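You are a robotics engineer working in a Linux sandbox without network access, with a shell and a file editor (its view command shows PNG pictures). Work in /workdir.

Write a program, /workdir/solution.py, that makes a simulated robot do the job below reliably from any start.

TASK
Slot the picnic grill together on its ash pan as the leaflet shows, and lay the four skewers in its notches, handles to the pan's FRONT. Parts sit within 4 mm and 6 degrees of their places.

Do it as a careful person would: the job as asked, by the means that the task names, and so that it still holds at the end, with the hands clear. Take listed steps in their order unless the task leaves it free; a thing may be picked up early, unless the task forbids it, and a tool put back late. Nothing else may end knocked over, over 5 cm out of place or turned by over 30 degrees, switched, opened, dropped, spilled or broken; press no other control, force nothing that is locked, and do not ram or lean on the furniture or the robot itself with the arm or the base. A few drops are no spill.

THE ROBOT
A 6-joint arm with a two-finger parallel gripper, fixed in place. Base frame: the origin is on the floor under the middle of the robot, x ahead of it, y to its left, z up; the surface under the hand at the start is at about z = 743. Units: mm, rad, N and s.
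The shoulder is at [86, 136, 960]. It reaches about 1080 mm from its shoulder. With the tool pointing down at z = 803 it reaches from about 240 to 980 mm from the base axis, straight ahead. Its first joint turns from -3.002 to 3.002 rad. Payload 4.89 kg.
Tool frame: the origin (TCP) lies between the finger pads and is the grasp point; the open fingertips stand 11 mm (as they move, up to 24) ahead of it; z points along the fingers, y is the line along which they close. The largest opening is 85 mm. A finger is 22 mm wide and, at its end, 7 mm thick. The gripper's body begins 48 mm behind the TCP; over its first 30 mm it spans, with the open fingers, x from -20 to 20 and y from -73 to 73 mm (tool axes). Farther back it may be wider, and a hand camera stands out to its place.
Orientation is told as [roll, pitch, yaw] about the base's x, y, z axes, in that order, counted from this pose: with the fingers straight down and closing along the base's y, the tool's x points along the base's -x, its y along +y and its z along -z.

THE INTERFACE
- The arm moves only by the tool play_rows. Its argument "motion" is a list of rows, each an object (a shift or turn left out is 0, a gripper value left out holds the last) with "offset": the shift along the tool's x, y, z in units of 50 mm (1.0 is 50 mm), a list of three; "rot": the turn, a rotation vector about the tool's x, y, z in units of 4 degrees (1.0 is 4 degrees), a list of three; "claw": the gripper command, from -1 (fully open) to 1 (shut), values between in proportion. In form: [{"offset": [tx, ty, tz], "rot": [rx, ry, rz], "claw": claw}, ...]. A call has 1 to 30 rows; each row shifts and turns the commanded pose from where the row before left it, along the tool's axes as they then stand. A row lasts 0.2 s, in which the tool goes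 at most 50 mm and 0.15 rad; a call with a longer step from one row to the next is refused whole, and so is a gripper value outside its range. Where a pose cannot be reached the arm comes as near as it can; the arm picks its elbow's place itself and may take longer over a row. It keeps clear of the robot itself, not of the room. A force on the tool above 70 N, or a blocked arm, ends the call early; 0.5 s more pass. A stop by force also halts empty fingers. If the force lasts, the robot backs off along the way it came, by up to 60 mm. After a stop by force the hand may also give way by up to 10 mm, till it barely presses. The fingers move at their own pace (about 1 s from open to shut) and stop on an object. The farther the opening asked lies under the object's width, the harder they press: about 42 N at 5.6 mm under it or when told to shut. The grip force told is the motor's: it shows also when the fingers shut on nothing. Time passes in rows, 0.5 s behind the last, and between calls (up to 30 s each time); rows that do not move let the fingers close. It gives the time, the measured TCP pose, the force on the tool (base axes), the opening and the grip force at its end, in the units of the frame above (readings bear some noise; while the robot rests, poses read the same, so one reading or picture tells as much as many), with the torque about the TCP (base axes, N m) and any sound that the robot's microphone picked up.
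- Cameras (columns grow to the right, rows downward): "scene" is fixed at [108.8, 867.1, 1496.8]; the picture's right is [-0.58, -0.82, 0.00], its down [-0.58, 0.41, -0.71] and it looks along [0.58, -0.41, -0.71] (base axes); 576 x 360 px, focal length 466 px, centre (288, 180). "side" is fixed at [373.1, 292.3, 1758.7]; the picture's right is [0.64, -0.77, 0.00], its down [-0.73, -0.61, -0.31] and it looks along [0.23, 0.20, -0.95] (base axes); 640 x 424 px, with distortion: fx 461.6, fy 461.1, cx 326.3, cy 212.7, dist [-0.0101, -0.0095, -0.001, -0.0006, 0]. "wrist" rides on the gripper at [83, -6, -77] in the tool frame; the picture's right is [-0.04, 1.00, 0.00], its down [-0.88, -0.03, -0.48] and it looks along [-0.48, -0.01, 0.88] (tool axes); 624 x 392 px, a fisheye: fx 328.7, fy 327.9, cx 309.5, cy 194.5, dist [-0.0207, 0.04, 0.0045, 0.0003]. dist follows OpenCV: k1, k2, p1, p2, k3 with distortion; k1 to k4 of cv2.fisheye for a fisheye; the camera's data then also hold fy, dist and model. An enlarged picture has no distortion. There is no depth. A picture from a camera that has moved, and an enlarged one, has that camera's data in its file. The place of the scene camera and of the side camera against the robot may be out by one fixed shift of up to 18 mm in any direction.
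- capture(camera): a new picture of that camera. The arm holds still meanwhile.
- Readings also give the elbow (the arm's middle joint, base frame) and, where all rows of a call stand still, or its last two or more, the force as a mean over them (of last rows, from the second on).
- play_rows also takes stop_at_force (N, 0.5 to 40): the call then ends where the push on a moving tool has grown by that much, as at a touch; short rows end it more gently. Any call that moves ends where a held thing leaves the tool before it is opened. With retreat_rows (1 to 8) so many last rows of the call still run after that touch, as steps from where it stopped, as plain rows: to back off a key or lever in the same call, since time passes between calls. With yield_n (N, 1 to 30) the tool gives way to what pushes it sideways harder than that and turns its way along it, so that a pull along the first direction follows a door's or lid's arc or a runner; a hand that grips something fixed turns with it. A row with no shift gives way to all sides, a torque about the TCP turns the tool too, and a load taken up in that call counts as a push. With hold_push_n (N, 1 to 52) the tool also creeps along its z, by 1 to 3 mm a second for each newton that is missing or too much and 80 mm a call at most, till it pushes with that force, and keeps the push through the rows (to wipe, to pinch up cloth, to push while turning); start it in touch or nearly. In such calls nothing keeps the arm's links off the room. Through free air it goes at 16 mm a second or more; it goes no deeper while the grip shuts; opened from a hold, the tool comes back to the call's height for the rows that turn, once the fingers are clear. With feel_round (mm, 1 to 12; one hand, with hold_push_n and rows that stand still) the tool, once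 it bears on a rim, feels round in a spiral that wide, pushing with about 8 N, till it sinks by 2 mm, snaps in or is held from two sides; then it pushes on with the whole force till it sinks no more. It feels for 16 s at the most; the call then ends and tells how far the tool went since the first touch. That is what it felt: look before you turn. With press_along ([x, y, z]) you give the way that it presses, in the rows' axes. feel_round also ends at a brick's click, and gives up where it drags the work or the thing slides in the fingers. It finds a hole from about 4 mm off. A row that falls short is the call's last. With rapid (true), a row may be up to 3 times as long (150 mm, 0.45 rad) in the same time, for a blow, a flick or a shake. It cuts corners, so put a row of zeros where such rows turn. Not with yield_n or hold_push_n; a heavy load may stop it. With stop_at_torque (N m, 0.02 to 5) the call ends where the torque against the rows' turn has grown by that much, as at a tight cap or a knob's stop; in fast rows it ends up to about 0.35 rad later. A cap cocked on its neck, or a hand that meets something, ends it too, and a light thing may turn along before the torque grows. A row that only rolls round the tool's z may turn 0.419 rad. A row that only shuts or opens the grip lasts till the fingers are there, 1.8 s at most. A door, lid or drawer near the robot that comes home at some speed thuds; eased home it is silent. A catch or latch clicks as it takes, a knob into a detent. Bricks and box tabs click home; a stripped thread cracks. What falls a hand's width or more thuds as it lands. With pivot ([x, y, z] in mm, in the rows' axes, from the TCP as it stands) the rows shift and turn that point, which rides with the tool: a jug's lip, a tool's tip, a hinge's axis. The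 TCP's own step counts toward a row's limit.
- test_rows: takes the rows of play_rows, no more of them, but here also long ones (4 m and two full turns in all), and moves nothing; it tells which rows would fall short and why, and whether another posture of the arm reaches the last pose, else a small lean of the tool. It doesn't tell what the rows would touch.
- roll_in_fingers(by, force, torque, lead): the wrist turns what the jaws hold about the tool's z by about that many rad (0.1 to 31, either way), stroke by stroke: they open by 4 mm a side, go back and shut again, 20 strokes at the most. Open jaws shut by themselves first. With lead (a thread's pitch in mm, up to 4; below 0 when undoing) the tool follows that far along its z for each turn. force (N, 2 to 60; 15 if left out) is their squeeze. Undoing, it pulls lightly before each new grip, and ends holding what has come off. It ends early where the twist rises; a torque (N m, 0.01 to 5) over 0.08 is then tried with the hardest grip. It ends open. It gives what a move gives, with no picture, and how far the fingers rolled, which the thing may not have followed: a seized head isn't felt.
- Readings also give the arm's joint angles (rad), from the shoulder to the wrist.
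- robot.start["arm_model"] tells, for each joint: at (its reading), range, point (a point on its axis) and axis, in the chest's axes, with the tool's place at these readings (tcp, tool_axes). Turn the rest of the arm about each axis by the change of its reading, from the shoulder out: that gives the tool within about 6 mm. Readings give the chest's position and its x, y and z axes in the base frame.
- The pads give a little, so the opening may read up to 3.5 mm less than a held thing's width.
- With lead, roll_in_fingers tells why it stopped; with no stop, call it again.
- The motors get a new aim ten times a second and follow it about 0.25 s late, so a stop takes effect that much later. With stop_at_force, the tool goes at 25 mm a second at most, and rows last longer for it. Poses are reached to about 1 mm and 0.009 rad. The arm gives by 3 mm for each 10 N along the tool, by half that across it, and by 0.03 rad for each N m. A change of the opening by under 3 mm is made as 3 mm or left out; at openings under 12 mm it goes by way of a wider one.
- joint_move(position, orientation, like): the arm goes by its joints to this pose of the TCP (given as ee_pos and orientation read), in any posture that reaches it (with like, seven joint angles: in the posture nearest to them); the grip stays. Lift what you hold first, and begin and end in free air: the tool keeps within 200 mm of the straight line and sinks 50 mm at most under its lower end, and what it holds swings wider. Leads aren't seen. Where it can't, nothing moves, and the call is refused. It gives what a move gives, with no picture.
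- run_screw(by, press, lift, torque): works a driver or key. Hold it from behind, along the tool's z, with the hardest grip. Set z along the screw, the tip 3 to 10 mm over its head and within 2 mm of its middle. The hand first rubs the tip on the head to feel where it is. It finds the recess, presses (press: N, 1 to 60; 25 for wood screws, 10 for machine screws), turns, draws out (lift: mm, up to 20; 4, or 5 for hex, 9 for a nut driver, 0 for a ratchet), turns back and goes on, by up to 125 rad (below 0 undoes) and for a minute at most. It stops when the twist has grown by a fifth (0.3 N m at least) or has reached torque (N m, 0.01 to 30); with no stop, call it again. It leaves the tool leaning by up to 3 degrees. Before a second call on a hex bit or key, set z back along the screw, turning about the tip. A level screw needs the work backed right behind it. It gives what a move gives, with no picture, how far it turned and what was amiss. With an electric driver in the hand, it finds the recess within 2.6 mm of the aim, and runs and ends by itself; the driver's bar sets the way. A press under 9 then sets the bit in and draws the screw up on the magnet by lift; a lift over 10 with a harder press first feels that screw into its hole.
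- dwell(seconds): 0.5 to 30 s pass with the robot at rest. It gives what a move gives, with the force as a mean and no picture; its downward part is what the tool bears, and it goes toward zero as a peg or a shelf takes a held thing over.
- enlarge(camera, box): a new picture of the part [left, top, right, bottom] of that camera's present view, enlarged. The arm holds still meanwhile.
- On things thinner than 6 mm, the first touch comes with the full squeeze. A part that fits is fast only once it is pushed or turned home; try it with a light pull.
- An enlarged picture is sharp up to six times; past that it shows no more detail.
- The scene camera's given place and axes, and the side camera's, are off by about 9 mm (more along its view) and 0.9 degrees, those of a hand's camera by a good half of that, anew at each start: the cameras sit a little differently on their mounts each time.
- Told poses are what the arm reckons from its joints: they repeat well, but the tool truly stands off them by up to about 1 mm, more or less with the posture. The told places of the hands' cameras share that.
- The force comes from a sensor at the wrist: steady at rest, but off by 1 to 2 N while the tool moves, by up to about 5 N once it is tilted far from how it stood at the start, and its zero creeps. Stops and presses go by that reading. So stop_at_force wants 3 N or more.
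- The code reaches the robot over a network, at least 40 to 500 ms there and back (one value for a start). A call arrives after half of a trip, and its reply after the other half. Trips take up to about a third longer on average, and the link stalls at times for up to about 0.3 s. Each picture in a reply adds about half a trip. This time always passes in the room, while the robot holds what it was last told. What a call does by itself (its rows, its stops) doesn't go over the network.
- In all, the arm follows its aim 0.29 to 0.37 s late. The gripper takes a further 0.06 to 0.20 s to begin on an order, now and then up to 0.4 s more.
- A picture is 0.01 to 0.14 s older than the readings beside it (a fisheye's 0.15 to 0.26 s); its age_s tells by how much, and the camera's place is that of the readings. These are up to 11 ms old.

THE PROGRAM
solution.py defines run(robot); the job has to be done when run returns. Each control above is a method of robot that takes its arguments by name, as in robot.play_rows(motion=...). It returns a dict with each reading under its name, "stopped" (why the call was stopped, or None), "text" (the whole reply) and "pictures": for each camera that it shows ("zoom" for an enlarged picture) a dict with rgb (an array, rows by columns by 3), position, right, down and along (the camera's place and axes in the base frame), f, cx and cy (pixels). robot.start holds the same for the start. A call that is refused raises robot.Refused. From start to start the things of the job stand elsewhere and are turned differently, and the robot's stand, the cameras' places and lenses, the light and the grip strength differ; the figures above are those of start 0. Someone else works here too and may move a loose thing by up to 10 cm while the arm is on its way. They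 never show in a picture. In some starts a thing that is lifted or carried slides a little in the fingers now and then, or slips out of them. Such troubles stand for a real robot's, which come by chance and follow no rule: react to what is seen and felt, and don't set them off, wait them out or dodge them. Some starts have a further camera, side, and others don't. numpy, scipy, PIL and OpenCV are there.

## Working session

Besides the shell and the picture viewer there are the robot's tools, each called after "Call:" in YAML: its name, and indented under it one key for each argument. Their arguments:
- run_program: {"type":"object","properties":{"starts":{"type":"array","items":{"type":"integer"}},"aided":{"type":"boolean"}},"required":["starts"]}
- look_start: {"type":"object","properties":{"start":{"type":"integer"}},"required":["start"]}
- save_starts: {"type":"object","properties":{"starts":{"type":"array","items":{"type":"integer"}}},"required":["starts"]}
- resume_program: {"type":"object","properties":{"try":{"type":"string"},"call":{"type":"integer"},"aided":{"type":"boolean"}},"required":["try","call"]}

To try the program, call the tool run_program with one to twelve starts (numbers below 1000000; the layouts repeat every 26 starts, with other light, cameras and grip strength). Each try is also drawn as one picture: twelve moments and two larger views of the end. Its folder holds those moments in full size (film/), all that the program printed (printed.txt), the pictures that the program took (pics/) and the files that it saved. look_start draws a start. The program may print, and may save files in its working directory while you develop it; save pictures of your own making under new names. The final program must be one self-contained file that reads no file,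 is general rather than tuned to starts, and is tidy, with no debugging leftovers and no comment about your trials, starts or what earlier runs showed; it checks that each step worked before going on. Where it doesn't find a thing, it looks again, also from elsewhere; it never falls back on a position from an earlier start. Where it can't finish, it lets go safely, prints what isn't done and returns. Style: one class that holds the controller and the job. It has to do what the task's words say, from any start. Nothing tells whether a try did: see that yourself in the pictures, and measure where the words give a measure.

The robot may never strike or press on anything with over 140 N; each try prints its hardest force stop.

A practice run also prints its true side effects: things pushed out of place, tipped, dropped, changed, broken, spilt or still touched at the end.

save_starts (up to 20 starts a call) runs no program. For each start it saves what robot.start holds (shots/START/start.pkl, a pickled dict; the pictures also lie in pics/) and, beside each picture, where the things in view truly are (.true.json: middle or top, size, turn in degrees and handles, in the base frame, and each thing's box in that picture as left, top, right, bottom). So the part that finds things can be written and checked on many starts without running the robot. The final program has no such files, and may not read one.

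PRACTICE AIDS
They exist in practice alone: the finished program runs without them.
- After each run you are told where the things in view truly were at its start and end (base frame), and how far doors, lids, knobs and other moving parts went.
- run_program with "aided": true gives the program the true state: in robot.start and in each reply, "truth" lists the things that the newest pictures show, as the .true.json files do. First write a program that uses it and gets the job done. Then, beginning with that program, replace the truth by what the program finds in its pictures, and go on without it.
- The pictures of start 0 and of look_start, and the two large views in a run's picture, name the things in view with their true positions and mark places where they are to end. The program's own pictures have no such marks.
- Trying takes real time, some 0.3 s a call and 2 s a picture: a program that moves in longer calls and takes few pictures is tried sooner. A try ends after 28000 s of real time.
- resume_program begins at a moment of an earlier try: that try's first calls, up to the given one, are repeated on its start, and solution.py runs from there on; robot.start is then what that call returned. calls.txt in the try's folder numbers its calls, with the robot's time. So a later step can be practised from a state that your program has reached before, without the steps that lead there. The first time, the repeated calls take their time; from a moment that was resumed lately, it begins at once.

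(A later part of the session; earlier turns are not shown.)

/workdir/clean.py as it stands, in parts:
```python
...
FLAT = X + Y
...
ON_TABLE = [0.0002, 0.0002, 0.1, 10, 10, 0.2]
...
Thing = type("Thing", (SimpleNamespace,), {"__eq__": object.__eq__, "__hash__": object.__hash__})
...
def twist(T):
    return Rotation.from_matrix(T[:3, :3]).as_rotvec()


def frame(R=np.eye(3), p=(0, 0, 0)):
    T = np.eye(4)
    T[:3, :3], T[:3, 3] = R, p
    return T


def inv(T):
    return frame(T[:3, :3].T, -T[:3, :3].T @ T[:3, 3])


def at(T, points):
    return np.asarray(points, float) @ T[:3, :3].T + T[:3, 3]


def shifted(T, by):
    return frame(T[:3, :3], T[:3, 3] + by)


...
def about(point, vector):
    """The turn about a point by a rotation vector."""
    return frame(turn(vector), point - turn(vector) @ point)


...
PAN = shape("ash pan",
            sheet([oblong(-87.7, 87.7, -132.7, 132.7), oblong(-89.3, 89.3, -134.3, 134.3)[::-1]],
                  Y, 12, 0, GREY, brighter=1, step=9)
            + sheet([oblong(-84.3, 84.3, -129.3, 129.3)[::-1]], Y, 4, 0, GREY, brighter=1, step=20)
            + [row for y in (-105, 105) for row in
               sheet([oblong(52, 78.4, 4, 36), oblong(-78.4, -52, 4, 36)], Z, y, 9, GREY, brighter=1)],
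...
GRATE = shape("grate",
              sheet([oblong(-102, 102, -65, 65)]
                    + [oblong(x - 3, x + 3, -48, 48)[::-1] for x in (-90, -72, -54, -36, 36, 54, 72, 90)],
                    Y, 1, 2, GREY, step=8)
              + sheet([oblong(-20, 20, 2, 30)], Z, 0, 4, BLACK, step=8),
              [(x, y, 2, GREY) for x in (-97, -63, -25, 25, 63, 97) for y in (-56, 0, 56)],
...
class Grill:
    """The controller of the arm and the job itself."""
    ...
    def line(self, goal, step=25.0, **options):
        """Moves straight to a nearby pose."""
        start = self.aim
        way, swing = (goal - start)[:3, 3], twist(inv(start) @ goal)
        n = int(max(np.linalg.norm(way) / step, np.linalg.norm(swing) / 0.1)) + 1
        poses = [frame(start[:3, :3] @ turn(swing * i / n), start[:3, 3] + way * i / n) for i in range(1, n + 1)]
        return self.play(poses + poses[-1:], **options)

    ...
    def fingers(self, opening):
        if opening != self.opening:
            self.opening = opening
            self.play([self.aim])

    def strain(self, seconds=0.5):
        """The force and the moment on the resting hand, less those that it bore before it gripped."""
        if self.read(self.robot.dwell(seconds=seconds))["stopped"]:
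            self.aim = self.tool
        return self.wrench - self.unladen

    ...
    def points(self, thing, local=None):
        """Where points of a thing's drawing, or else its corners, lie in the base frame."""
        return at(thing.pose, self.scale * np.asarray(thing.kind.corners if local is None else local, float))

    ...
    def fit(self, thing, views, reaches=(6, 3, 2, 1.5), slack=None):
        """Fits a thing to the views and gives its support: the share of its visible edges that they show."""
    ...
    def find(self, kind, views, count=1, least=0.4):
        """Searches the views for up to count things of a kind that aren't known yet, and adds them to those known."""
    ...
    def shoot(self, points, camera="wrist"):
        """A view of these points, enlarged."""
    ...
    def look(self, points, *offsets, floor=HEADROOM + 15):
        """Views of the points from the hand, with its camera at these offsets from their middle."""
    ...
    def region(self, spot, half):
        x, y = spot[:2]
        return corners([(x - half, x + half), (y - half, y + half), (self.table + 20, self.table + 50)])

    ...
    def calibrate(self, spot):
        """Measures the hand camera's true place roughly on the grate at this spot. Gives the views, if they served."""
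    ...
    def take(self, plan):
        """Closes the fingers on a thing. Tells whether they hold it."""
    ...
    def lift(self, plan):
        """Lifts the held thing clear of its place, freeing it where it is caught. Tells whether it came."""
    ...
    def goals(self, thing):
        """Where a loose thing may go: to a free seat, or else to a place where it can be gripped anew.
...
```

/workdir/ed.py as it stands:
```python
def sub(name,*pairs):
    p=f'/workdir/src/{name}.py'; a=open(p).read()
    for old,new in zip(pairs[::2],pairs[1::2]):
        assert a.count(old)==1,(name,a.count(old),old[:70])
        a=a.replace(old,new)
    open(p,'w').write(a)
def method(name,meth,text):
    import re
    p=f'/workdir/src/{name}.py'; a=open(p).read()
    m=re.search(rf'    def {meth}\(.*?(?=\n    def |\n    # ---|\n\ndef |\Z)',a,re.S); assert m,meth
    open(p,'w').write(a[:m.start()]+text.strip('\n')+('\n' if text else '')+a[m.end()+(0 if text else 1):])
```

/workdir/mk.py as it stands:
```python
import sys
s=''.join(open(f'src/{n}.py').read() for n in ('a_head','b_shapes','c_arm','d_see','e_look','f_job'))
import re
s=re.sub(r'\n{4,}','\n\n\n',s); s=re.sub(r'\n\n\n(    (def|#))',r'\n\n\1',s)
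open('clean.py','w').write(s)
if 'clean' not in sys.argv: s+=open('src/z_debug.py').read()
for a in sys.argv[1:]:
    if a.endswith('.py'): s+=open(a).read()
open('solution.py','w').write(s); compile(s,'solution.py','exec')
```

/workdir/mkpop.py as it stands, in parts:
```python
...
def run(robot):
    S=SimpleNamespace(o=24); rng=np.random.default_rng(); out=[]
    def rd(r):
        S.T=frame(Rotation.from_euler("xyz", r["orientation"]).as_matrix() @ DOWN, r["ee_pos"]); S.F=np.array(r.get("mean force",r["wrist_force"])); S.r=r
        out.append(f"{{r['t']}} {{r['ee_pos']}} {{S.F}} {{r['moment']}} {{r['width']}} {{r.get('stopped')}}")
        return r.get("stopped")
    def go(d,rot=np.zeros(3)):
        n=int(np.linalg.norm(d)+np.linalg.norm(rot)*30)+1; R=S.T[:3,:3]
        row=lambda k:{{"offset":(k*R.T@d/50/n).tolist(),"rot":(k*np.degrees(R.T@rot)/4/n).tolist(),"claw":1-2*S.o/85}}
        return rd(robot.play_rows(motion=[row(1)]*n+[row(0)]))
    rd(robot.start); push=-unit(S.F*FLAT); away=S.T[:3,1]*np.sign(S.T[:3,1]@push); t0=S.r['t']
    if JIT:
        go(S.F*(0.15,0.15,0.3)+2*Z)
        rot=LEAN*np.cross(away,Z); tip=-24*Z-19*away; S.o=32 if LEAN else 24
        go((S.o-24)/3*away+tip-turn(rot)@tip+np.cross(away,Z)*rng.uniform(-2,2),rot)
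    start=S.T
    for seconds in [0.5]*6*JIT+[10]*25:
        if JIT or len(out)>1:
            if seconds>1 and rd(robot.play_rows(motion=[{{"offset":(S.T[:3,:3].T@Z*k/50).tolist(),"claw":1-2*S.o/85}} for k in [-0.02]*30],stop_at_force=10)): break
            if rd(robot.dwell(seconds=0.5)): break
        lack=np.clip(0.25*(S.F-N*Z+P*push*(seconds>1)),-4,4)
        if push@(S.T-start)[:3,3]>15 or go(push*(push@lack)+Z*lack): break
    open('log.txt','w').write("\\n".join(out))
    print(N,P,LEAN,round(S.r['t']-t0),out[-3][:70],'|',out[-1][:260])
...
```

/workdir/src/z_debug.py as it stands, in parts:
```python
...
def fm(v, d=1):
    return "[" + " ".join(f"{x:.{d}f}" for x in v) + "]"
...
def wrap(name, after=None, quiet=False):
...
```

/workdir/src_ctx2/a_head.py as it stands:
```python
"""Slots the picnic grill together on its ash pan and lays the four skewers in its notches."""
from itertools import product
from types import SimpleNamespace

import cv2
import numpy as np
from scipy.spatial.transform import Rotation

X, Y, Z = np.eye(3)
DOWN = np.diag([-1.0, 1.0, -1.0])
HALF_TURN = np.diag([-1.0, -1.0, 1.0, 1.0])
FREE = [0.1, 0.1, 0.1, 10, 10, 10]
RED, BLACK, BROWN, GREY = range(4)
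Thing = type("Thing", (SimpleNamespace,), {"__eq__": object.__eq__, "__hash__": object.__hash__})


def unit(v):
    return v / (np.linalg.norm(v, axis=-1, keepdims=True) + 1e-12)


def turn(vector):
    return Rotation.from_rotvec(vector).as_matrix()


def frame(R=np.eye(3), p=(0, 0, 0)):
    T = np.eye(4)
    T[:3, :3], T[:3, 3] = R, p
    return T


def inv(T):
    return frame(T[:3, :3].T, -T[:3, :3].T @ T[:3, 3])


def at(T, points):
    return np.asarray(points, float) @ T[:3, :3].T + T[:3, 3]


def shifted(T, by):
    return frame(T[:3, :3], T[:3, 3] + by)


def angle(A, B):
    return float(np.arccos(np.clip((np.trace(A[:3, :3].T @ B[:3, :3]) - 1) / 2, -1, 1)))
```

```bash
cd /workdir && cut -c1-100 runs/066_start467/log.txt | awk 'NR<4 || NR%2==0' | tail -22
```

```text
1122.6 [557.2, -80.2, 768.5] [ 0.38  9.03 34.1 ] [0.27, 0.22, 0.21] 25.2 None
1126.2 [556.4, -79.5, 768.8] [3.1 0.9 6. ] [-0.07, -0.08, 0.04] 23.2 None
1131.6 [556.9, -72.1, 773.0] [-1.5  1.7  5. ] [0.21, 0.13, -0.04] 31.9 None
1132.8 [556.9, -72.2, 773.0] [-1.48  1.68  5.25] [0.2, 0.13, -0.02] 31.9 None
1135.9 [557.1, -70.5, 771.5] [-2.97  4.77 10.94] [0.36, 0.2, -0.03] 32.9 None
1139.1 [557.6, -69.1, 765.6] [-0.02  7.12  8.29] [0.23, 0.0, 0.01] 34.8 None
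1142.9 [557.7, -67.3, 762.8] [-0.12  7.46 10.66] [0.29, 0.19, -0.01] 35.2 None
1146.0 [557.6, -65.5, 761.4] [-2.45  6.79 15.19] [-0.01, 0.05, 0.14] 32.4 None
1149.2 [557.8, -65.5, 761.1] [-4.3   3.04 24.93] [-0.09, 0.15, 0.19] 32.9 None
1157.6 [558.3, -65.2, 760.9] [-4.23  0.89 29.67] [-0.31, 0.24, -0.02] 33.1 None
1160.6 [558.4, -65.4, 760.9] [-3.6 10.3 32.2] [-0.32, 0.16, -0.01] 33.1 None
1168.5 [558.8, -66.3, 760.6] [-2.28  8.   31.95] [-0.29, 0.19, 0.05] 33.1 None
1171.8 [559.2, -67.6, 760.7] [-2.94  9.06 31.47] [0.18, 0.05, -0.11] 31.2 stopped in row 6: the forc
```

```bash
cd /workdir && sed -i 's/stop_at_force=10/stop_at_force=20/' mkpop.py && python3 mkpop.py 33 14 0.35 1
```

```text
(no output)
```

Call:
resume_program:
  try: "062_start467"
  call: 345

```text
start 467: the program ran to its end; ended at 1337 s after 73 calls; force stops 0; side effects: mg grate is still touched; picture: runs/067_start467/film.png
truly, at the start (base frame, mm): steel ash pan middle [542.0, 329.0, 751.0], turned -88.0 degrees; black end plate middle [537.0, 745.0, 804.0], turned 5.0 degrees; red side plate middle [549.0, 614.0, 778.0], turned -175.0 degrees; black end plate middle [543.0, 678.0, 804.0], turned 5.0 degrees; red side plate middle [555.0, 547.0, 778.0], turned -175.0 degrees; fire grate middle [557.0, -45.0, 758.0], turned 1.0 degrees; flat skewer middle [554.0, 132.0, 756.0], turned -89.0 degrees; flat skewer middle [554.0, 100.0, 756.0], turned -89.0 degrees; flat skewer middle [555.0, 68.0, 756.0], turned -89.0 degrees; flat skewer middle [555.0, 36.0, 756.0], turned -89.0 degrees
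truly, at the end (base frame, mm): steel ash pan middle [542.0, 329.0, 751.0], turned -88.0 degrees; black end plate middle [537.0, 431.0, 799.0], turned 2.0 degrees; red side plate middle [471.0, 325.0, 825.0], turned 92.0 degrees; black end plate middle [545.0, 227.0, 799.0], turned -178.0 degrees; red side plate middle [611.0, 331.0, 825.0], turned -88.0 degrees; fire grate middle [560.0, -96.0, 757.0], turned 1.0 degrees; flat skewer middle [559.0, 94.0, 756.0], turned -91.0 degrees; flat skewer middle [559.0, 62.0, 756.0], turned -91.0 degrees; flat skewer middle [558.0, 30.0, 756.0], turned -91.0 degrees; flat skewer middle [558.0, -2.0, 756.0], turned -91.0 degrees; skewer board middle [557.0, -17.0, 744.0], turned -91.0 degrees
33 14 0.35 215 1329.2 [557.4, -88.0, 759.1] [ 0.2 11.4 32.4] [-0.27, 0.24, -0.09] 33. | 1337.2 [557.5, -88.5, 758.8] [2.000e-02 9.220e+00 3.206e+01] [-0.34, 0.2, -0.03] 33.6 None
```

Call:
resume_program:
  try: "062_start467"
  call: 345

```text
start 467: the program ran to its end; ended at 1347 s after 76 calls; force stops 0; side effects: mg grate is still touched; picture: runs/068_start467/film.png
truly, at the start (base frame, mm): steel ash pan middle [542.0, 329.0, 751.0], turned -88.0 degrees; black end plate middle [537.0, 745.0, 804.0], turned 5.0 degrees; red side plate middle [549.0, 614.0, 778.0], turned -175.0 degrees; black end plate middle [543.0, 678.0, 804.0], turned 5.0 degrees; red side plate middle [555.0, 547.0, 778.0], turned -175.0 degrees; fire grate middle [557.0, -45.0, 758.0], turned 1.0 degrees; flat skewer middle [554.0, 132.0, 756.0], turned -89.0 degrees; flat skewer middle [554.0, 100.0, 756.0], turned -89.0 degrees; flat skewer middle [555.0, 68.0, 756.0], turned -89.0 degrees; flat skewer middle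 [555.0, 36.0, 756.0], turned -89.0 degrees
truly, at the end (base frame, mm): steel ash pan middle [542.0, 329.0, 751.0], turned -88.0 degrees; black end plate middle [537.0, 431.0, 799.0], turned 2.0 degrees; red side plate middle [471.0, 325.0, 825.0], turned 92.0 degrees; black end plate middle [545.0, 227.0, 799.0], turned -178.0 degrees; red side plate middle [611.0, 331.0, 825.0], turned -88.0 degrees; fire grate middle [560.0, -96.0, 757.0], turned 1.0 degrees; flat skewer middle [559.0, 93.0, 756.0], turned -91.0 degrees; flat skewer middle [559.0, 61.0, 756.0], turned -91.0 degrees; flat skewer middle [558.0, 29.0, 756.0], turned -91.0 degrees; flat skewer middle [558.0, -3.0, 756.0], turned -91.0 degrees; skewer board middle [557.0, -17.0, 744.0], turned -91.0 degrees
33 14 0.35 224 1338.5 [557.5, -88.3, 759.1] [-0.3 10.9 31.9] [-0.28, 0.18, -0.09] 33. | 1346.5 [557.5, -89.0, 758.9] [ 1.25  8.08 31.64] [-0.36, 0.23, -0.06] 33.6 None
```

```bash
cd /workdir && python3 -c "
import cv2
a=cv2.imread('runs/066_start467/film.png'); cv2.imwrite('pics/a.png',a[-400:])"
```

```text
(no output)
```

View /workdir/pics/a.png

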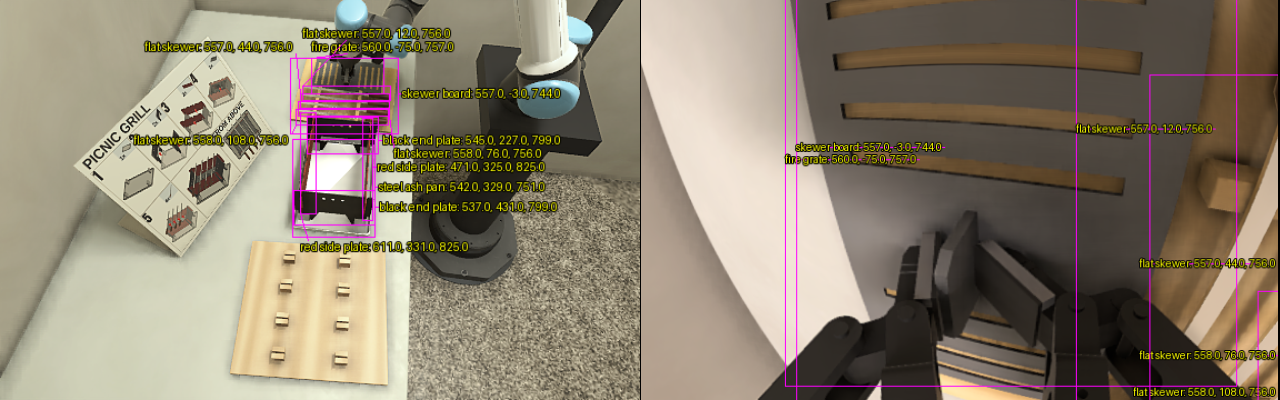

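```bash
cd /workdir && sed -i 's/\[10\]\*25/[10]*8/' mkpop.py && python3 mkpop.py 33 14 0 1; cut -c1-90 runs/067_start467/log.txt | awk 'NR>15 && NR%3==0' | head -9
```

```text
1160.6 [556.6, -65.7, 760.8] [-2.5  9.9 29.9] [-0.3, 0.12, -0.01] 33.6 None
1170.2 [556.3, -67.3, 759.3] [-1.9  9.9 30.2] [-0.04, 0.22, -0.01] 33.1 None
1179.6 [557.0, -69.5, 759.2] [-2.5  9.7 32.1] [-0.14, 0.22, -0.05] 33.6 None
1189.0 [557.1, -70.0, 759.0] [ 0.1 10.7 31.9] [-0.17, 0.21, 0.0] 33.6 None
1198.3 [556.9, -70.8, 759.4] [ 0.6 11.1 31.9] [-0.22, 0.26, 0.06] 33.6 None
1207.6 [557.1, -72.4, 759.1] [-1.2 11.9 34.4] [-0.23, 0.2, -0.04] 33.6 None
1217.0 [557.2, -73.3, 759.1] [ 0.5 11.1 32.2] [-0.24, 0.25, -0.03] 33.6 None
1226.3 [557.3, -74.7, 759.0] [-1.4 11.2 34.5] [-0.23, 0.17, -0.01] 33.6 None
1235.7 [557.4, -75.7, 758.9] [-0.3 10.6 32.6] [-0.22, 0.27, -0.21] 33.6 None
```

Call:
resume_program:
  try: "062_start467"
  call: 345

```text
start 467: the program ran to its end; ended at 1173 s after 23 calls; force stops 0; side effects: mg grate is still touched; picture: runs/069_start467/film.png
truly, at the start (base frame, mm): steel ash pan middle [542.0, 329.0, 751.0], turned -88.0 degrees; black end plate middle [537.0, 745.0, 804.0], turned 5.0 degrees; red side plate middle [549.0, 614.0, 778.0], turned -175.0 degrees; black end plate middle [543.0, 678.0, 804.0], turned 5.0 degrees; red side plate middle [555.0, 547.0, 778.0], turned -175.0 degrees; fire grate middle [557.0, -45.0, 758.0], turned 1.0 degrees; flat skewer middle [554.0, 132.0, 756.0], turned -89.0 degrees; flat skewer middle [554.0, 100.0, 756.0], turned -89.0 degrees; flat skewer middle [555.0, 68.0, 756.0], turned -89.0 degrees; flat skewer middle [555.0, 36.0, 756.0], turned -89.0 degrees
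truly, at the end (base frame, mm): steel ash pan middle [542.0, 329.0, 751.0], turned -88.0 degrees; black end plate middle [537.0, 431.0, 799.0], turned 2.0 degrees; red side plate middle [471.0, 325.0, 825.0], turned 92.0 degrees; black end plate middle [545.0, 227.0, 799.0], turned -178.0 degrees; red side plate middle [611.0, 331.0, 825.0], turned -88.0 degrees; fire grate middle [558.0, -74.0, 757.0], turned 1.0 degrees; flat skewer middle [558.0, 109.0, 756.0], turned -91.0 degrees; flat skewer middle [557.0, 77.0, 756.0], turned -91.0 degrees; flat skewer middle [557.0, 45.0, 756.0], turned -91.0 degrees; flat skewer middle [556.0, 13.0, 756.0], turned -91.0 degrees; skewer board middle [556.0, -2.0, 744.0], turned -91.0 degrees
33 14 0 51 1170.5 [556.9, -81.1, 768.3] [ 0.88 10.76 33.21] [0.3, 0.05, 0.26] 22. | 1173.3 [556.4, -82.5, 767.2] [-0.7 -0.1  0.5] [-0.02, -0.07, 0.0] 24.0 stopped in row 1: the held thing left the tool; the commanded pose is now the measured one
```

Call:
resume_program:
  try: "062_start467"
  call: 345

```text
start 467: the program ran to its end; ended at 1165 s after 20 calls; force stops 1, the hardest at 89 N; side effects: mg grate is still touched; picture: runs/070_start467/film.png
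truly, at the start (base frame, mm): steel ash pan middle [542.0, 329.0, 751.0], turned -88.0 degrees; black end plate middle [537.0, 745.0, 804.0], turned 5.0 degrees; red side plate middle [549.0, 614.0, 778.0], turned -175.0 degrees; black end plate middle [543.0, 678.0, 804.0], turned 5.0 degrees; red side plate middle [555.0, 547.0, 778.0], turned -175.0 degrees; fire grate middle [557.0, -45.0, 758.0], turned 1.0 degrees; flat skewer middle [554.0, 132.0, 756.0], turned -89.0 degrees; flat skewer middle [554.0, 100.0, 756.0], turned -89.0 degrees; flat skewer middle [555.0, 68.0, 756.0], turned -89.0 degrees; flat skewer middle [555.0, 36.0, 756.0], turned -89.0 degrees
truly, at the end (base frame, mm): steel ash pan middle [542.0, 329.0, 751.0], turned -88.0 degrees; black end plate middle [537.0, 431.0, 799.0], turned 2.0 degrees; red side plate middle [471.0, 325.0, 825.0], turned 92.0 degrees; black end plate middle [545.0, 227.0, 799.0], turned -178.0 degrees; red side plate middle [611.0, 331.0, 825.0], turned -88.0 degrees; fire grate middle [558.0, -74.0, 757.0], turned 1.0 degrees; flat skewer middle [557.0, 110.0, 756.0], turned -91.0 degrees; flat skewer middle [557.0, 78.0, 756.0], turned -91.0 degrees; flat skewer middle [556.0, 46.0, 756.0], turned -91.0 degrees; flat skewer middle [556.0, 14.0, 756.0], turned -91.0 degrees; skewer board middle [555.0, -1.0, 744.0], turned -91.0 degrees
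33 14 0 42 1161.0 [555.2, -80.3, 768.3] [-1.36  6.97 34.36] [0.08, 0.23, 0.23] 22 | 1164.5 [554.8, -82.0, 767.3] [-0.3  0.1  1.7] [-0.04, -0.06, -0.01] 23.6 stopped in row 3: the force on the tool passed its limit at 89 N (the readings are from after the stop); the commanded pose is now the measured one
```

Call:
resume_program:
  try: "062_start467"
  call: 345

```text
start 467: the program ran to its end; ended at 1165 s after 20 calls; force stops 1, the hardest at 89 N; side effects: mg grate is still touched; picture: runs/071_start467/film.png
truly, at the start (base frame, mm): steel ash pan middle [542.0, 329.0, 751.0], turned -88.0 degrees; black end plate middle [537.0, 745.0, 804.0], turned 5.0 degrees; red side plate middle [549.0, 614.0, 778.0], turned -175.0 degrees; black end plate middle [543.0, 678.0, 804.0], turned 5.0 degrees; red side plate middle [555.0, 547.0, 778.0], turned -175.0 degrees; fire grate middle [557.0, -45.0, 758.0], turned 1.0 degrees; flat skewer middle [554.0, 132.0, 756.0], turned -89.0 degrees; flat skewer middle [554.0, 100.0, 756.0], turned -89.0 degrees; flat skewer middle [555.0, 68.0, 756.0], turned -89.0 degrees; flat skewer middle [555.0, 36.0, 756.0], turned -89.0 degrees
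truly, at the end (base frame, mm): steel ash pan middle [542.0, 329.0, 751.0], turned -88.0 degrees; black end plate middle [537.0, 431.0, 799.0], turned 2.0 degrees; red side plate middle [471.0, 325.0, 825.0], turned 92.0 degrees; black end plate middle [545.0, 227.0, 799.0], turned -178.0 degrees; red side plate middle [611.0, 331.0, 825.0], turned -88.0 degrees; fire grate middle [558.0, -74.0, 757.0], turned 1.0 degrees; flat skewer middle [557.0, 110.0, 756.0], turned -91.0 degrees; flat skewer middle [557.0, 78.0, 756.0], turned -91.0 degrees; flat skewer middle [556.0, 46.0, 756.0], turned -91.0 degrees; flat skewer middle [556.0, 14.0, 756.0], turned -91.0 degrees; skewer board middle [555.0, -1.0, 744.0], turned -91.0 degrees
33 14 0 42 1161.0 [555.2, -80.3, 768.3] [-1.36  6.97 34.36] [0.08, 0.23, 0.23] 22 | 1164.5 [554.8, -82.0, 767.3] [-0.3  0.1  1.7] [-0.04, -0.06, -0.01] 23.6 stopped in row 3: the force on the tool passed its limit at 89 N (the readings are from after the stop); the commanded pose is now the measured one
```

```bash
cd /workdir && python3 - <<'E'
import ed
ed.method('f_job','ease_out','''
    def ease_out(self, away, push):
        """Pushes the held grate out from under the skewer rails, bearing on it so that the board stays behind.

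        The open hand leans into the push, so that the finger at the tab folds and cushions the jolt of coming free.
        Gives the angle by which it has turned, as it does when the push is out of line with the rail that holds it.
        """
        grate, self.held, rest = self.held, None, self.aim
        self.fingers(36)
        self.fit(grate, [self.shoot(self.points(grate))], slack=ON_TABLE)
        before = grate.pose
        leaning = about(at(rest, 24 * Z) - 8 * away, 0.35 * np.cross(away, Z)) @ shifted(rest, 15 * away)
        self.line(leaning, step=2)
        for seconds in [0.5] * 8 + [10] * 20:
            lack = np.clip(0.25 * (self.strain(seconds)[0] - 33 * Z + 14 * push * (seconds > 1)), -4, 4)
            onward = shifted(self.aim, push * (push @ lack) + Z * lack)
            if seconds < 1:
                start = self.tool
            if push @ (self.tool - start)[:3, 3] > 15 or not self.line(onward, step=1):
                break
        gone = (self.tool - start)[:3, 3] * FLAT
        for pose in (leaning, rest):
            self.line(shifted(pose, gone + 2 * Z), step=2)
        grate.pose = shifted(before, gone)
        self.fit(grate, [self.shoot(self.points(grate))], slack=ON_TABLE)
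        self.line(grate.pose @ inv(before) @ rest, step=2)
        self.fingers(0)
        self.held = grate if self.width > 2 else None
        return twist(grate.pose @ inv(before))[2]
''')
E
cat x_short.py; cat > x_grate.py <<'E'

def _job(g):
    views = [g.look(g.region((660, 0), 280), (-140, 0, 480))[0]]
    g.calibrate(g.find(GRATE, views, 1, 0.3)[0].pose[:3, 3])
    grate, = g.things
    g.pan = Thing(kind=PAN, pose=frame(p=grate.pose[:3, 3] + 380 * Y - 9 * Z)); g.things.append(g.pan)
    plan = g.plan(grate, g.goals(grate))
    print(g.take(plan) and g.lift(plan))
Grill.job = _job
wrap("strain", lambda g, r, *a: fm(r[0]) + fm(r[1], 2) + fm(g.tool[:3, 3]) + f" w{g.width}" if not g.held else None)
E
python3 mk.py x_grate.py; awk 'length>120' clean.py
```

```text
Grill.make_room = lambda g: None
Grill.find_bare = lambda g: None
_search = Grill.search
Grill.search = lambda g, kinds, *a: {} if kinds == [SKEWER] else _search(g, kinds, *a)
_fetch = Grill.fetch
FETCH = Thing(n=0)
def fetch(g, kind):
    FETCH.n += 1
    if kind is GRATE or FETCH.n > 16: raise RuntimeError("short")
    return _fetch(g, kind)
Grill.fetch = fetch
```

Call:
run_program:
  starts: [467,464,472,441]
  aided: true

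```text
start 467: the program ran to its end; ended at 680 s after 187 calls; force stops 1, the hardest at 70 N; side effects: mg grate is still touched; picture: runs/072_start467/film.png
truly, at the start (base frame, mm): steel ash pan middle [542.0, 329.0, 751.0], turned -88.0 degrees; black end plate middle [537.0, 745.0, 804.0], turned 5.0 degrees; red side plate middle [549.0, 614.0, 778.0], turned -175.0 degrees; black end plate middle [543.0, 678.0, 804.0], turned 5.0 degrees; red side plate middle [555.0, 547.0, 778.0], turned -175.0 degrees; fire grate middle [557.0, -45.0, 758.0], turned 1.0 degrees; flat skewer middle [554.0, 132.0, 756.0], turned -89.0 degrees; flat skewer middle [554.0, 100.0, 756.0], turned -89.0 degrees; flat skewer middle [555.0, 68.0, 756.0], turned -89.0 degrees; flat skewer middle [555.0, 36.0, 756.0], turned -89.0 degrees
truly, at the end (base frame, mm): steel ash pan middle [542.0, 329.0, 751.0], turned -88.0 degrees; black end plate middle [537.0, 745.0, 804.0], turned 5.0 degrees; red side plate middle [549.0, 614.0, 778.0], turned -175.0 degrees; black end plate middle [543.0, 678.0, 804.0], turned 5.0 degrees; red side plate middle [555.0, 547.0, 778.0], turned -175.0 degrees; fire grate middle [558.0, -71.0, 792.0], turned 1.0 degrees; flat skewer middle [560.0, 111.0, 756.0], turned -91.0 degrees; flat skewer middle [559.0, 79.0, 756.0], turned -91.0 degrees; flat skewer middle [558.0, 48.0, 756.0], turned -91.0 degrees; flat skewer middle [557.0, 16.0, 756.0], turned -91.0 degrees; skewer board middle [557.0, 1.0, 744.0], turned -92.0 degrees
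True

start 464: the program ran to its end; ended at 414 s after 127 calls; force stops 1, the hardest at 70 N; side effects: mg grate is still touched; picture: runs/072_start464/film.png
truly, at the start (base frame, mm): steel ash pan middle [591.0, 312.0, 764.0], turned -91.0 degrees; black end plate middle [637.0, 709.0, 817.0], turned -6.0 degrees; red side plate middle [624.0, 579.0, 791.0], turned -6.0 degrees; black end plate middle [630.0, 643.0, 817.0], turned -6.0 degrees; red side plate middle [617.0, 513.0, 791.0], turned 174.0 degrees; fire grate middle [563.0, -46.0, 771.0], turned -4.0 degrees; flat skewer middle [576.0, 129.0, 770.0], turned -94.0 degrees; flat skewer middle [574.0, 97.0, 770.0], turned -94.0 degrees; flat skewer middle [571.0, 65.0, 770.0], turned -94.0 degrees; flat skewer middle [569.0, 34.0, 770.0], turned -94.0 degrees; skewer board middle [568.0, 19.0, 758.0], turned -94.0 degrees
truly, at the end (base frame, mm): steel ash pan middle [591.0, 312.0, 764.0], turned -91.0 degrees; black end plate middle [637.0, 709.0, 817.0], turned -6.0 degrees; red side plate middle [624.0, 579.0, 791.0], turned -6.0 degrees; black end plate middle [630.0, 643.0, 817.0], turned -6.0 degrees; red side plate middle [617.0, 513.0, 791.0], turned 174.0 degrees; fire grate middle [564.0, -73.0, 805.0], turned -3.0 degrees; flat skewer middle [579.0, 109.0, 770.0], turned -96.0 degrees; flat skewer middle [576.0, 77.0, 770.0], turned -96.0 degrees; flat skewer middle [573.0, 46.0, 770.0], turned -96.0 degrees; flat skewer middle [569.0, 14.0, 770.0], turned -96.0 degrees; skewer board middle [568.0, -1.0, 758.0], turned -96.0 degrees
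True

start 472: the simulator could not run this start; take another

start 441: the program ran to its end; ended at 737 s after 199 calls; force stops 0; side effects: mg grate is still touched; picture: runs/072_start441/film.png
truly, at the start (base frame, mm): steel ash pan middle [542.0, 329.0, 751.0], turned -88.0 degrees; black end plate middle [537.0, 745.0, 804.0], turned 5.0 degrees; red side plate middle [549.0, 614.0, 778.0], turned -175.0 degrees; black end plate middle [543.0, 678.0, 804.0], turned 5.0 degrees; red side plate middle [555.0, 547.0, 778.0], turned -175.0 degrees; fire grate middle [557.0, -45.0, 758.0], turned 1.0 degrees; flat skewer middle [554.0, 132.0, 756.0], turned -89.0 degrees; flat skewer middle [554.0, 100.0, 756.0], turned -89.0 degrees; flat skewer middle [555.0, 68.0, 756.0], turned -89.0 degrees; flat skewer middle [555.0, 35.0, 756.0], turned -89.0 degrees; skewer board middle [555.0, 20.0, 744.0], turned -89.0 degrees
truly, at the end (base frame, mm): steel ash pan middle [542.0, 329.0, 751.0], turned -88.0 degrees; black end plate middle [537.0, 745.0, 804.0], turned 5.0 degrees; red side plate middle [549.0, 614.0, 778.0], turned -175.0 degrees; black end plate middle [543.0, 678.0, 804.0], turned 5.0 degrees; red side plate middle [555.0, 547.0, 778.0], turned -175.0 degrees; fire grate middle [558.0, -79.0, 794.0], turned 0.0 degrees; flat skewer middle [562.0, 106.0, 756.0], turned -92.0 degrees; flat skewer middle [561.0, 74.0, 756.0], turned -92.0 degrees; flat skewer middle [560.0, 42.0, 756.0], turned -92.0 degrees; flat skewer middle [559.0, 10.0, 756.0], turned -92.0 degrees; skewer board middle [558.0, -5.0, 744.0], turned -92.0 degrees
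True
```

```bash
cd /workdir; for s in 467 464; do grep -B3 -A3 "passed its limit" runs/072_start$s/log.txt | cut -c1-150; echo; done; grep -h "ease_out\|!!" runs/072_start441/log.txt | cut -c1-190; ls runs/072_start472; tail -4 runs/072_start472/log.txt | cut -c1-150; free -m | head -2
```

```text
635#172 strain [3.5 9.9 31.7][-0.51 0.29 0.15][558.4 -62.9 759.4] w39.1 
647#174 strain [0.6 9.7 34.4][-0.44 0.33 0.17][558.5 -64.0 759.2] w39.1 
659#176 strain [3.5 9.8 31.8][-0.47 0.28 0.18][558.2 -65.2 759.5] w39.1 
662#178 !! ['stopped: the force on the tool passed its limit at 70 N (the readings are from after the stop); the commanded '] [557.3, -65.7, 758.9]
662#178 strain [3.5 11.4 33.8][0.02 0.13 -0.04][557.3 -65.7 758.9] w34.8 
663#179 !! ['stopped in row 1: the held thing left the tool; the commanded pose is now the measured one'] [557.5, -65.5, 760.3]
672#184 fingers shut 4.3 

366#112 strain [2.2 8.3 31.2][-0.36 0.07 0.43][565.0 -64.5 773.0] w37.6 
378#114 strain [-0.1 8.5 33.9][-0.43 0.15 0.46][565.3 -65.7 773.1] w38.0 
390#116 strain [0.1 9.6 33.8][-0.41 0.12 0.49][565.3 -67.3 772.9] w38.0 
397#118 !! ['stopped: the force on the tool passed its limit at 70 N (the readings are from after the stop); the commanded '] [564.6, -68.2, 772.4]
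397#118 strain [1.5 8.9 33.5][0.13 -0.23 0.07][564.6 -68.2 772.4] w48.0 
398#119 !! ['stopped in row 1: the held thing left the tool; the commanded pose is now the measured one'] [564.3, -67.9, 773.5]
406#124 fingers shut 4.0 

287#80 !! ['stopped in row 9: the held thing left the tool; the commanded pose is now the measured one'] [559.2, -61.9, 763.7]
293#84 ease_out v7 head 0 turned -0.5 gra s0.67 t2/2 e[0.0 5.4 0.2] y-0.6[558.0 -62.3 771.8] w3.9{'grate': ([558.0, -67.0], 0.0), 'board': ([557.0, -1.0], -90.0)} 
516#138 !! ['stopped in row 10: the held thing left the tool; the commanded pose is now the measured one'] [560.0, -76.8, 764.7]
522#142 ease_out v9 head 5 turned 1.4 gra s0.87 t2/2 e[0.1 -0.2 -0.0] y-0.2[559.8 -79.6 771.5] w3.9{'grate': ([560.0, -80.0], 1.0), 'board': ([558.0, -11.0], -91.0)} 
724#192 !! ['stopped in row 9: the held thing left the tool; the commanded pose is now the measured one'] [557.1, -76.2, 762.4]
729#196 ease_out v11 head -9 turned 0.3 gra s0.80 t2/0 e[-0.2 1.7 0.6] y0.2[557.6 -79.9 771.7] w3.9{'grate': ([559.0, -81.0], 0.0), 'board': ([558.0, -5.0], -92.0)} 
log.txt
pics
printed.txt
solution.py
v001.pkl
v002.pkl
v003.pkl
v004.pkl
v005.pkl
v006.pkl
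v007.pkl
v008.pkl
v009.pkl
v010.pkl
806#202 strain [0.1 11.2 33.5][-0.74 0.20 0.02][648.8 -79.9 758.4] w38.4 
818#204 strain [-0.9 10.0 33.7][-0.75 0.12 0.08][648.7 -80.7 758.2] w38.4 
830#206 strain [1.8 11.0 30.9][-0.72 0.11 0.01][648.7 -81.7 758.2] w38.1 
842#208 strain [-1.0 10.2 33.7][-0.78 0.16 0.04][648.5 -82.7 758.1] w38.4 
               total        used        free      shared  buff/cache   available
Mem:            3983         336        3664          13         213        3647
```

```bash
cd /workdir && (dmesg 2>/dev/null | grep -i "oom\|killed" | tail -3 | cut -c1-200); cat runs/072_start472/printed.txt | tail -3; cp -r src src_lean && cp src_ctx11b/f_job.py src/f_job.py && python3 mk.py clean && md5sum solution.py final_v3.py
```

```text
4d034f99491eb016f1f3f34bd0f0151e  solution.py
4d034f99491eb016f1f3f34bd0f0151e  final_v3.py
```

Call:
run_program:
  starts: [470,471,473,474,475,476,482,490]

```text
start 470: the program ran to its end; ended at 956 s after 380 calls; force stops 0; side effects: none; picture: runs/073_start470/film.png
truly, at the start (base frame, mm): steel ash pan middle [553.0, 339.0, 761.0], turned -84.0 degrees; black end plate middle [514.0, 738.0, 813.0], turned 4.0 degrees; red side plate middle [523.0, 609.0, 788.0], turned -176.0 degrees; black end plate middle [519.0, 672.0, 813.0], turned 4.0 degrees; red side plate middle [528.0, 543.0, 788.0], turned -176.0 degrees; fire grate middle [537.0, -42.0, 767.0], turned 174.0 degrees; flat skewer middle [557.0, 141.0, 767.0], turned -96.0 degrees; flat skewer middle [553.0, 108.0, 767.0], turned -96.0 degrees; flat skewer middle [550.0, 75.0, 767.0], turned -96.0 degrees; flat skewer middle [546.0, 42.0, 767.0], turned -96.0 degrees; skewer board middle [544.0, 26.0, 755.0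], turned -96.0 degrees
truly, at the end (base frame, mm): steel ash pan middle [554.0, 339.0, 761.0], turned -84.0 degrees; black end plate middle [542.0, 438.0, 808.0], turned 6.0 degrees; red side plate middle [485.0, 331.0, 834.0], turned -83.0 degrees; black end plate middle [565.0, 240.0, 808.0], turned -174.0 degrees; red side plate middle [622.0, 347.0, 834.0], turned -83.0 degrees; fire grate middle [553.0, 337.0, 818.0], turned 96.0 degrees; flat skewer middle [523.0, 409.0, 861.0], turned -83.0 degrees; flat skewer middle [528.0, 360.0, 861.0], turned -84.0 degrees; flat skewer middle [534.0, 311.0, 861.0], turned -84.0 degrees; flat skewer middle [539.0, 264.0, 861.0], turned -83.0 degrees; plate rack middle [521.0, 644.0, 760.0], turned -86.0 degrees; picnic grill leaflet middle [889.0, 321.0, 876.0], turned -78.0 degrees
The grill is built and the four skewers lie in its notches.

start 471: the program ran to its end; ended at 2179 s after 710 calls; force stops 0; side effects: none; picture: runs/073_start471/film.png
truly, at the start (base frame, mm): steel ash pan middle [673.0, 334.0, 755.0], turned -87.0 degrees; black end plate middle [651.0, 707.0, 803.0], turned -1.0 degrees; red side plate middle [650.0, 587.0, 779.0], turned -1.0 degrees; black end plate middle [651.0, 646.0, 803.0], turned -1.0 degrees; red side plate middle [650.0, 506.0, 779.0], turned 5.0 degrees; fire grate middle [685.0, -64.0, 761.0], turned -177.0 degrees; flat skewer middle [651.0, 173.0, 742.0], turned 91.0 degrees; flat skewer middle [670.0, 93.0, 762.0], turned -90.0 degrees; flat skewer middle [695.0, 62.0, 762.0], turned -85.0 degrees; flat skewer middle [693.0, 25.0, 762.0], turned -87.0 degrees; plate rack middle [651.0, 620.0, 753.0], turned -91.0 degrees
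truly, at the end (base frame, mm): steel ash pan middle [615.0, 338.0, 755.0], turned -88.0 degrees; black end plate middle [613.0, 432.0, 798.0], turned 2.0 degrees; red side plate middle [680.0, 340.0, 822.0], turned -88.0 degrees; black end plate middle [618.0, 245.0, 798.0], turned -178.0 degrees; red side plate middle [551.0, 337.0, 822.0], turned 92.0 degrees; fire grate middle [615.0, 338.0, 808.0], turned -88.0 degrees; flat skewer middle [592.0, 361.0, 848.0], turned -88.0 degrees; flat skewer middle [592.0, 406.0, 848.0], turned -88.0 degrees; flat skewer middle [596.0, 269.0, 848.0], turned -89.0 degrees; flat skewer middle [595.0, 316.0, 848.0], turned -88.0 degrees; plate rack middle [651.0, 621.0, 753.0], turned -91.0 degrees; picnic grill leaflet middle [1005.0, 364.0, 870.0], turned -99.0 degrees
The grill is built and the four skewers lie in its notches.

start 473: the program ran to its end; ended at 870 s after 338 calls; force stops 0; side effects: none; picture: runs/073_start473/film.png
truly, at the start (base frame, mm): steel ash pan middle [647.0, 274.0, 749.0], turned -82.0 degrees; black end plate middle [717.0, 685.0, 801.0], turned -15.0 degrees; red side plate middle [684.0, 560.0, 776.0], turned 165.0 degrees; black end plate middle [701.0, 622.0, 801.0], turned -15.0 degrees; red side plate middle [668.0, 497.0, 776.0], turned 165.0 degrees; fire grate middle [690.0, -115.0, 755.0], turned -157.0 degrees; flat skewer middle [645.0, 82.0, 755.0], turned -81.0 degrees; flat skewer middle [631.0, 42.0, 755.0], turned -76.0 degrees; flat skewer middle [662.0, 12.0, 755.0], turned -76.0 degrees; flat skewer middle [669.0, -19.0, 755.0], turned -76.0 degrees
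truly, at the end (base frame, mm): steel ash pan middle [648.0, 275.0, 749.0], turned -81.0 degrees; black end plate middle [663.0, 176.0, 796.0], turned -171.0 degrees; red side plate middle [580.0, 265.0, 821.0], turned 99.0 degrees; black end plate middle [633.0, 374.0, 796.0], turned 9.0 degrees; red side plate middle [717.0, 285.0, 821.0], turned -81.0 degrees; fire grate middle [648.0, 275.0, 806.0], turned 98.0 degrees; flat skewer middle [616.0, 344.0, 849.0], turned -81.0 degrees; flat skewer middle [623.0, 296.0, 849.0], turned -82.0 degrees; flat skewer middle [629.0, 248.0, 849.0], turned -82.0 degrees; flat skewer middle [637.0, 200.0, 849.0], turned -81.0 degrees; plate rack middle [694.0, 595.0, 748.0], turned -105.0 degrees; picnic grill leaflet middle [999.0, 267.0, 864.0], turned -85.0 degrees; skewer board middle [672.0, -32.0, 743.0], turned -76.0 degrees
The grill is built and the four skewers lie in its notches.

start 474: the program ran to its end; ended at 994 s after 395 calls; force stops 0; side effects: none; picture: runs/073_start474/film.png
truly, at the start (base frame, mm): steel ash pan middle [556.0, 428.0, 764.0], turned -83.0 degrees; black end plate middle [502.0, 816.0, 813.0], turned 12.0 degrees; red side plate middle [529.0, 696.0, 789.0], turned 12.0 degrees; black end plate middle [516.0, 755.0, 813.0], turned 12.0 degrees; red side plate middle [542.0, 634.0, 789.0], turned -168.0 degrees; fire grate middle [562.0, 66.0, 770.0], turned -176.0 degrees; flat skewer middle [548.0, 250.0, 770.0], turned -85.0 degrees; flat skewer middle [552.0, 208.0, 770.0], turned -86.0 degrees; flat skewer middle [554.0, 177.0, 770.0], turned -86.0 degrees; flat skewer middle [556.0, 146.0, 770.0], turned -86.0 degrees; skewer board middle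 [557.0, 131.0, 758.0], turned -86.0 degrees
truly, at the end (base frame, mm): steel ash pan middle [557.0, 428.0, 764.0], turned -83.0 degrees; black end plate middle [545.0, 522.0, 809.0], turned 7.0 degrees; red side plate middle [492.0, 419.0, 833.0], turned -83.0 degrees; black end plate middle [569.0, 333.0, 809.0], turned -173.0 degrees; red side plate middle [622.0, 435.0, 833.0], turned -83.0 degrees; fire grate middle [557.0, 426.0, 818.0], turned 97.0 degrees; flat skewer middle [527.0, 494.0, 859.0], turned -83.0 degrees; flat skewer middle [539.0, 402.0, 859.0], turned -83.0 degrees; flat skewer middle [544.0, 355.0, 859.0], turned -83.0 degrees; flat skewer middle [533.0, 447.0, 859.0], turned -83.0 degrees; plate rack middle [522.0, 727.0, 763.0], turned -78.0 degrees; picnic grill leaflet middle [888.0, 444.0, 879.0], turned -71.0 degrees; skewer board middle [557.0, 131.0, 758.0], turned -86.0 degrees
The grill is built and the four skewers lie in its notches.

start 475: the program ran to its end; ended at 951 s after 353 calls; force stops 0; side effects: none; picture: runs/073_start475/film.png
truly, at the start (base frame, mm): steel ash pan middle [682.0, 290.0, 756.0], turned -85.0 degrees; black end plate middle [585.0, 689.0, 808.0], turned 13.0 degrees; red side plate middle [615.0, 562.0, 782.0], turned 13.0 degrees; black end plate middle [601.0, 624.0, 808.0], turned 13.0 degrees; red side plate middle [631.0, 497.0, 782.0], turned 13.0 degrees; fire grate middle [686.0, -99.0, 762.0], turned -175.0 degrees; flat skewer middle [677.0, 130.0, 760.0], turned -101.0 degrees; flat skewer middle [686.0, 68.0, 762.0], turned -82.0 degrees; flat skewer middle [691.0, 32.0, 762.0], turned -82.0 degrees; flat skewer middle [696.0, -4.0, 762.0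], turned -82.0 degrees
truly, at the end (base frame, mm): steel ash pan middle [683.0, 290.0, 756.0], turned -85.0 degrees; black end plate middle [674.0, 390.0, 803.0], turned 5.0 degrees; red side plate middle [613.0, 284.0, 829.0], turned -85.0 degrees; black end plate middle [691.0, 189.0, 803.0], turned -175.0 degrees; red side plate middle [752.0, 295.0, 829.0], turned 95.0 degrees; fire grate middle [681.0, 290.0, 813.0], turned -85.0 degrees; flat skewer middle [668.0, 214.0, 856.0], turned -85.0 degrees; flat skewer middle [658.0, 312.0, 856.0], turned -85.0 degrees; flat skewer middle [654.0, 361.0, 856.0], turned -85.0 degrees; flat skewer middle [662.0, 264.0, 856.0], turned -85.0 degrees; picnic grill leaflet middle [996.0, 306.0, 870.0], turned -67.0 degrees; plate rack middle [607.0, 596.0, 754.0], turned -76.0 degrees
truly, parts that move: brown carton left bottom flap turns from 90 (shut) to 0 (open) degrees: 0 at the start, 0 to 0 on the way, 0 at the end; brown carton front bottom flap turns from 90 (shut) to 0 (open) degrees: 0 at the start, 0 to 0 on the way, 0 at the end; brown carton left wall turns from 90 (shut) to 0 (open) degrees: 2 at the start, 2 to 2 on the way, 2 at the end
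The grill is built and the four skewers lie in its notches.

start 476: the program ran to its end; ended at 1104 s after 461 calls; force stops 0; side effects: none; picture: runs/073_start476/film.png
truly, at the start (base frame, mm): steel ash pan middle [567.0, 318.0, 750.0], turned -80.0 degrees; black end plate middle [576.0, 722.0, 801.0], turned -6.0 degrees; red side plate middle [562.0, 596.0, 776.0], turned 174.0 degrees; black end plate middle [569.0, 658.0, 801.0], turned -6.0 degrees; red side plate middle [538.0, 539.0, 776.0], turned 157.0 degrees; fire grate middle [624.0, -79.0, 757.0], turned -179.0 degrees; flat skewer middle [592.0, 116.0, 758.0], turned -92.0 degrees; flat skewer middle [608.0, 72.0, 758.0], turned -87.0 degrees; flat skewer middle [610.0, 38.0, 758.0], turned -87.0 degrees; flat skewer middle [609.0, 12.0, 758.0], turned -86.0 degrees
truly, at the end (base frame, mm): steel ash pan middle [567.0, 318.0, 750.0], turned -80.0 degrees; black end plate middle [550.0, 415.0, 796.0], turned 10.0 degrees; red side plate middle [634.0, 331.0, 821.0], turned -80.0 degrees; black end plate middle [585.0, 222.0, 796.0], turned -170.0 degrees; red side plate middle [501.0, 306.0, 821.0], turned 100.0 degrees; fire grate middle [567.0, 318.0, 806.0], turned 101.0 degrees; flat skewer middle [560.0, 244.0, 848.0], turned -80.0 degrees; flat skewer middle [534.0, 385.0, 848.0], turned -80.0 degrees; flat skewer middle [550.0, 291.0, 848.0], turned -80.0 degrees; flat skewer middle [542.0, 338.0, 848.0], turned -80.0 degrees; plate rack middle [566.0, 630.0, 749.0], turned -96.0 degrees; picnic grill leaflet middle [898.0, 341.0, 865.0], turned -90.0 degrees
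The grill is built and the four skewers lie in its notches.

start 482: the program ran to its end; ended at 1010 s after 410 calls; force stops 0; side effects: none; picture: runs/073_start482/film.png
truly, at the start (base frame, mm): steel ash pan middle [696.0, 329.0, 760.0], turned -82.0 degrees; black end plate middle [741.0, 751.0, 812.0], turned -14.0 degrees; red side plate middle [710.0, 624.0, 786.0], turned 166.0 degrees; black end plate middle [725.0, 686.0, 812.0], turned -14.0 degrees; red side plate middle [695.0, 559.0, 786.0], turned 166.0 degrees; fire grate middle [696.0, -40.0, 765.0], turned -180.0 degrees; flat skewer middle [695.0, 142.0, 764.0], turned -90.0 degrees; flat skewer middle [695.0, 109.0, 764.0], turned -90.0 degrees; flat skewer middle [708.0, 80.0, 764.0], turned -88.0 degrees; flat skewer middle [710.0, 44.0, 764.0], turned -91.0 degrees
truly, at the end (base frame, mm): steel ash pan middle [695.0, 326.0, 760.0], turned -82.0 degrees; black end plate middle [682.0, 426.0, 807.0], turned 8.0 degrees; red side plate middle [626.0, 316.0, 833.0], turned 98.0 degrees; black end plate middle [710.0, 225.0, 807.0], turned -172.0 degrees; red side plate middle [765.0, 335.0, 833.0], turned -82.0 degrees; fire grate middle [696.0, 326.0, 817.0], turned 98.0 degrees; flat skewer middle [670.0, 347.0, 860.0], turned -82.0 degrees; flat skewer middle [677.0, 299.0, 860.0], turned -82.0 degrees; flat skewer middle [684.0, 250.0, 860.0], turned -82.0 degrees; flat skewer middle [663.0, 396.0, 860.0], turned -82.0 degrees; plate rack middle [711.0, 638.0, 758.0], turned -103.0 degrees; picnic grill leaflet middle [1034.0, 363.0, 874.0], turned -102.0 degrees; skewer board middle [695.0, 30.0, 752.0], turned -90.0 degrees
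The grill is built and the four skewers lie in its notches.

start 490: the program ran to its end; ended at 1540 s after 551 calls; force stops 1, the hardest at 70 N; side effects: none; picture: runs/073_start490/film.png
truly, at the start (base frame, mm): steel ash pan middle [591.0, 312.0, 764.0], turned -91.0 degrees; black end plate middle [637.0, 709.0, 817.0], turned -6.0 degrees; red side plate middle [624.0, 579.0, 791.0], turned -6.0 degrees; black end plate middle [630.0, 643.0, 817.0], turned -6.0 degrees; red side plate middle [617.0, 513.0, 791.0], turned 174.0 degrees; fire grate middle [563.0, -46.0, 771.0], turned -4.0 degrees; flat skewer middle [576.0, 129.0, 770.0], turned -94.0 degrees; flat skewer middle [574.0, 97.0, 770.0], turned -94.0 degrees; flat skewer middle [571.0, 65.0, 770.0], turned -94.0 degrees; flat skewer middle [569.0, 34.0, 770.0], turned -94.0 degrees; skewer board middle [568.0, 19.0, 758.0], turned -94.0 degrees
truly, at the end (base frame, mm): steel ash pan middle [592.0, 312.0, 764.0], turned -91.0 degrees; black end plate middle [594.0, 413.0, 812.0], turned -1.0 degrees; red side plate middle [663.0, 311.0, 837.0], turned 89.0 degrees; black end plate middle [592.0, 210.0, 812.0], turned 179.0 degrees; red side plate middle [523.0, 312.0, 837.0], turned 90.0 degrees; fire grate middle [593.0, 313.0, 822.0], turned -91.0 degrees; flat skewer middle [570.0, 238.0, 865.0], turned -90.0 degrees; flat skewer middle [570.0, 288.0, 865.0], turned -90.0 degrees; flat skewer middle [571.0, 385.0, 865.0], turned -91.0 degrees; flat skewer middle [570.0, 337.0, 865.0], turned -91.0 degrees; plate rack middle [627.0, 614.0, 763.0], turned -96.0 degrees; picnic grill leaflet middle [923.0, 276.0, 878.0], turned -91.0 degrees
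The grill is built and the four skewers lie in its notches.
```

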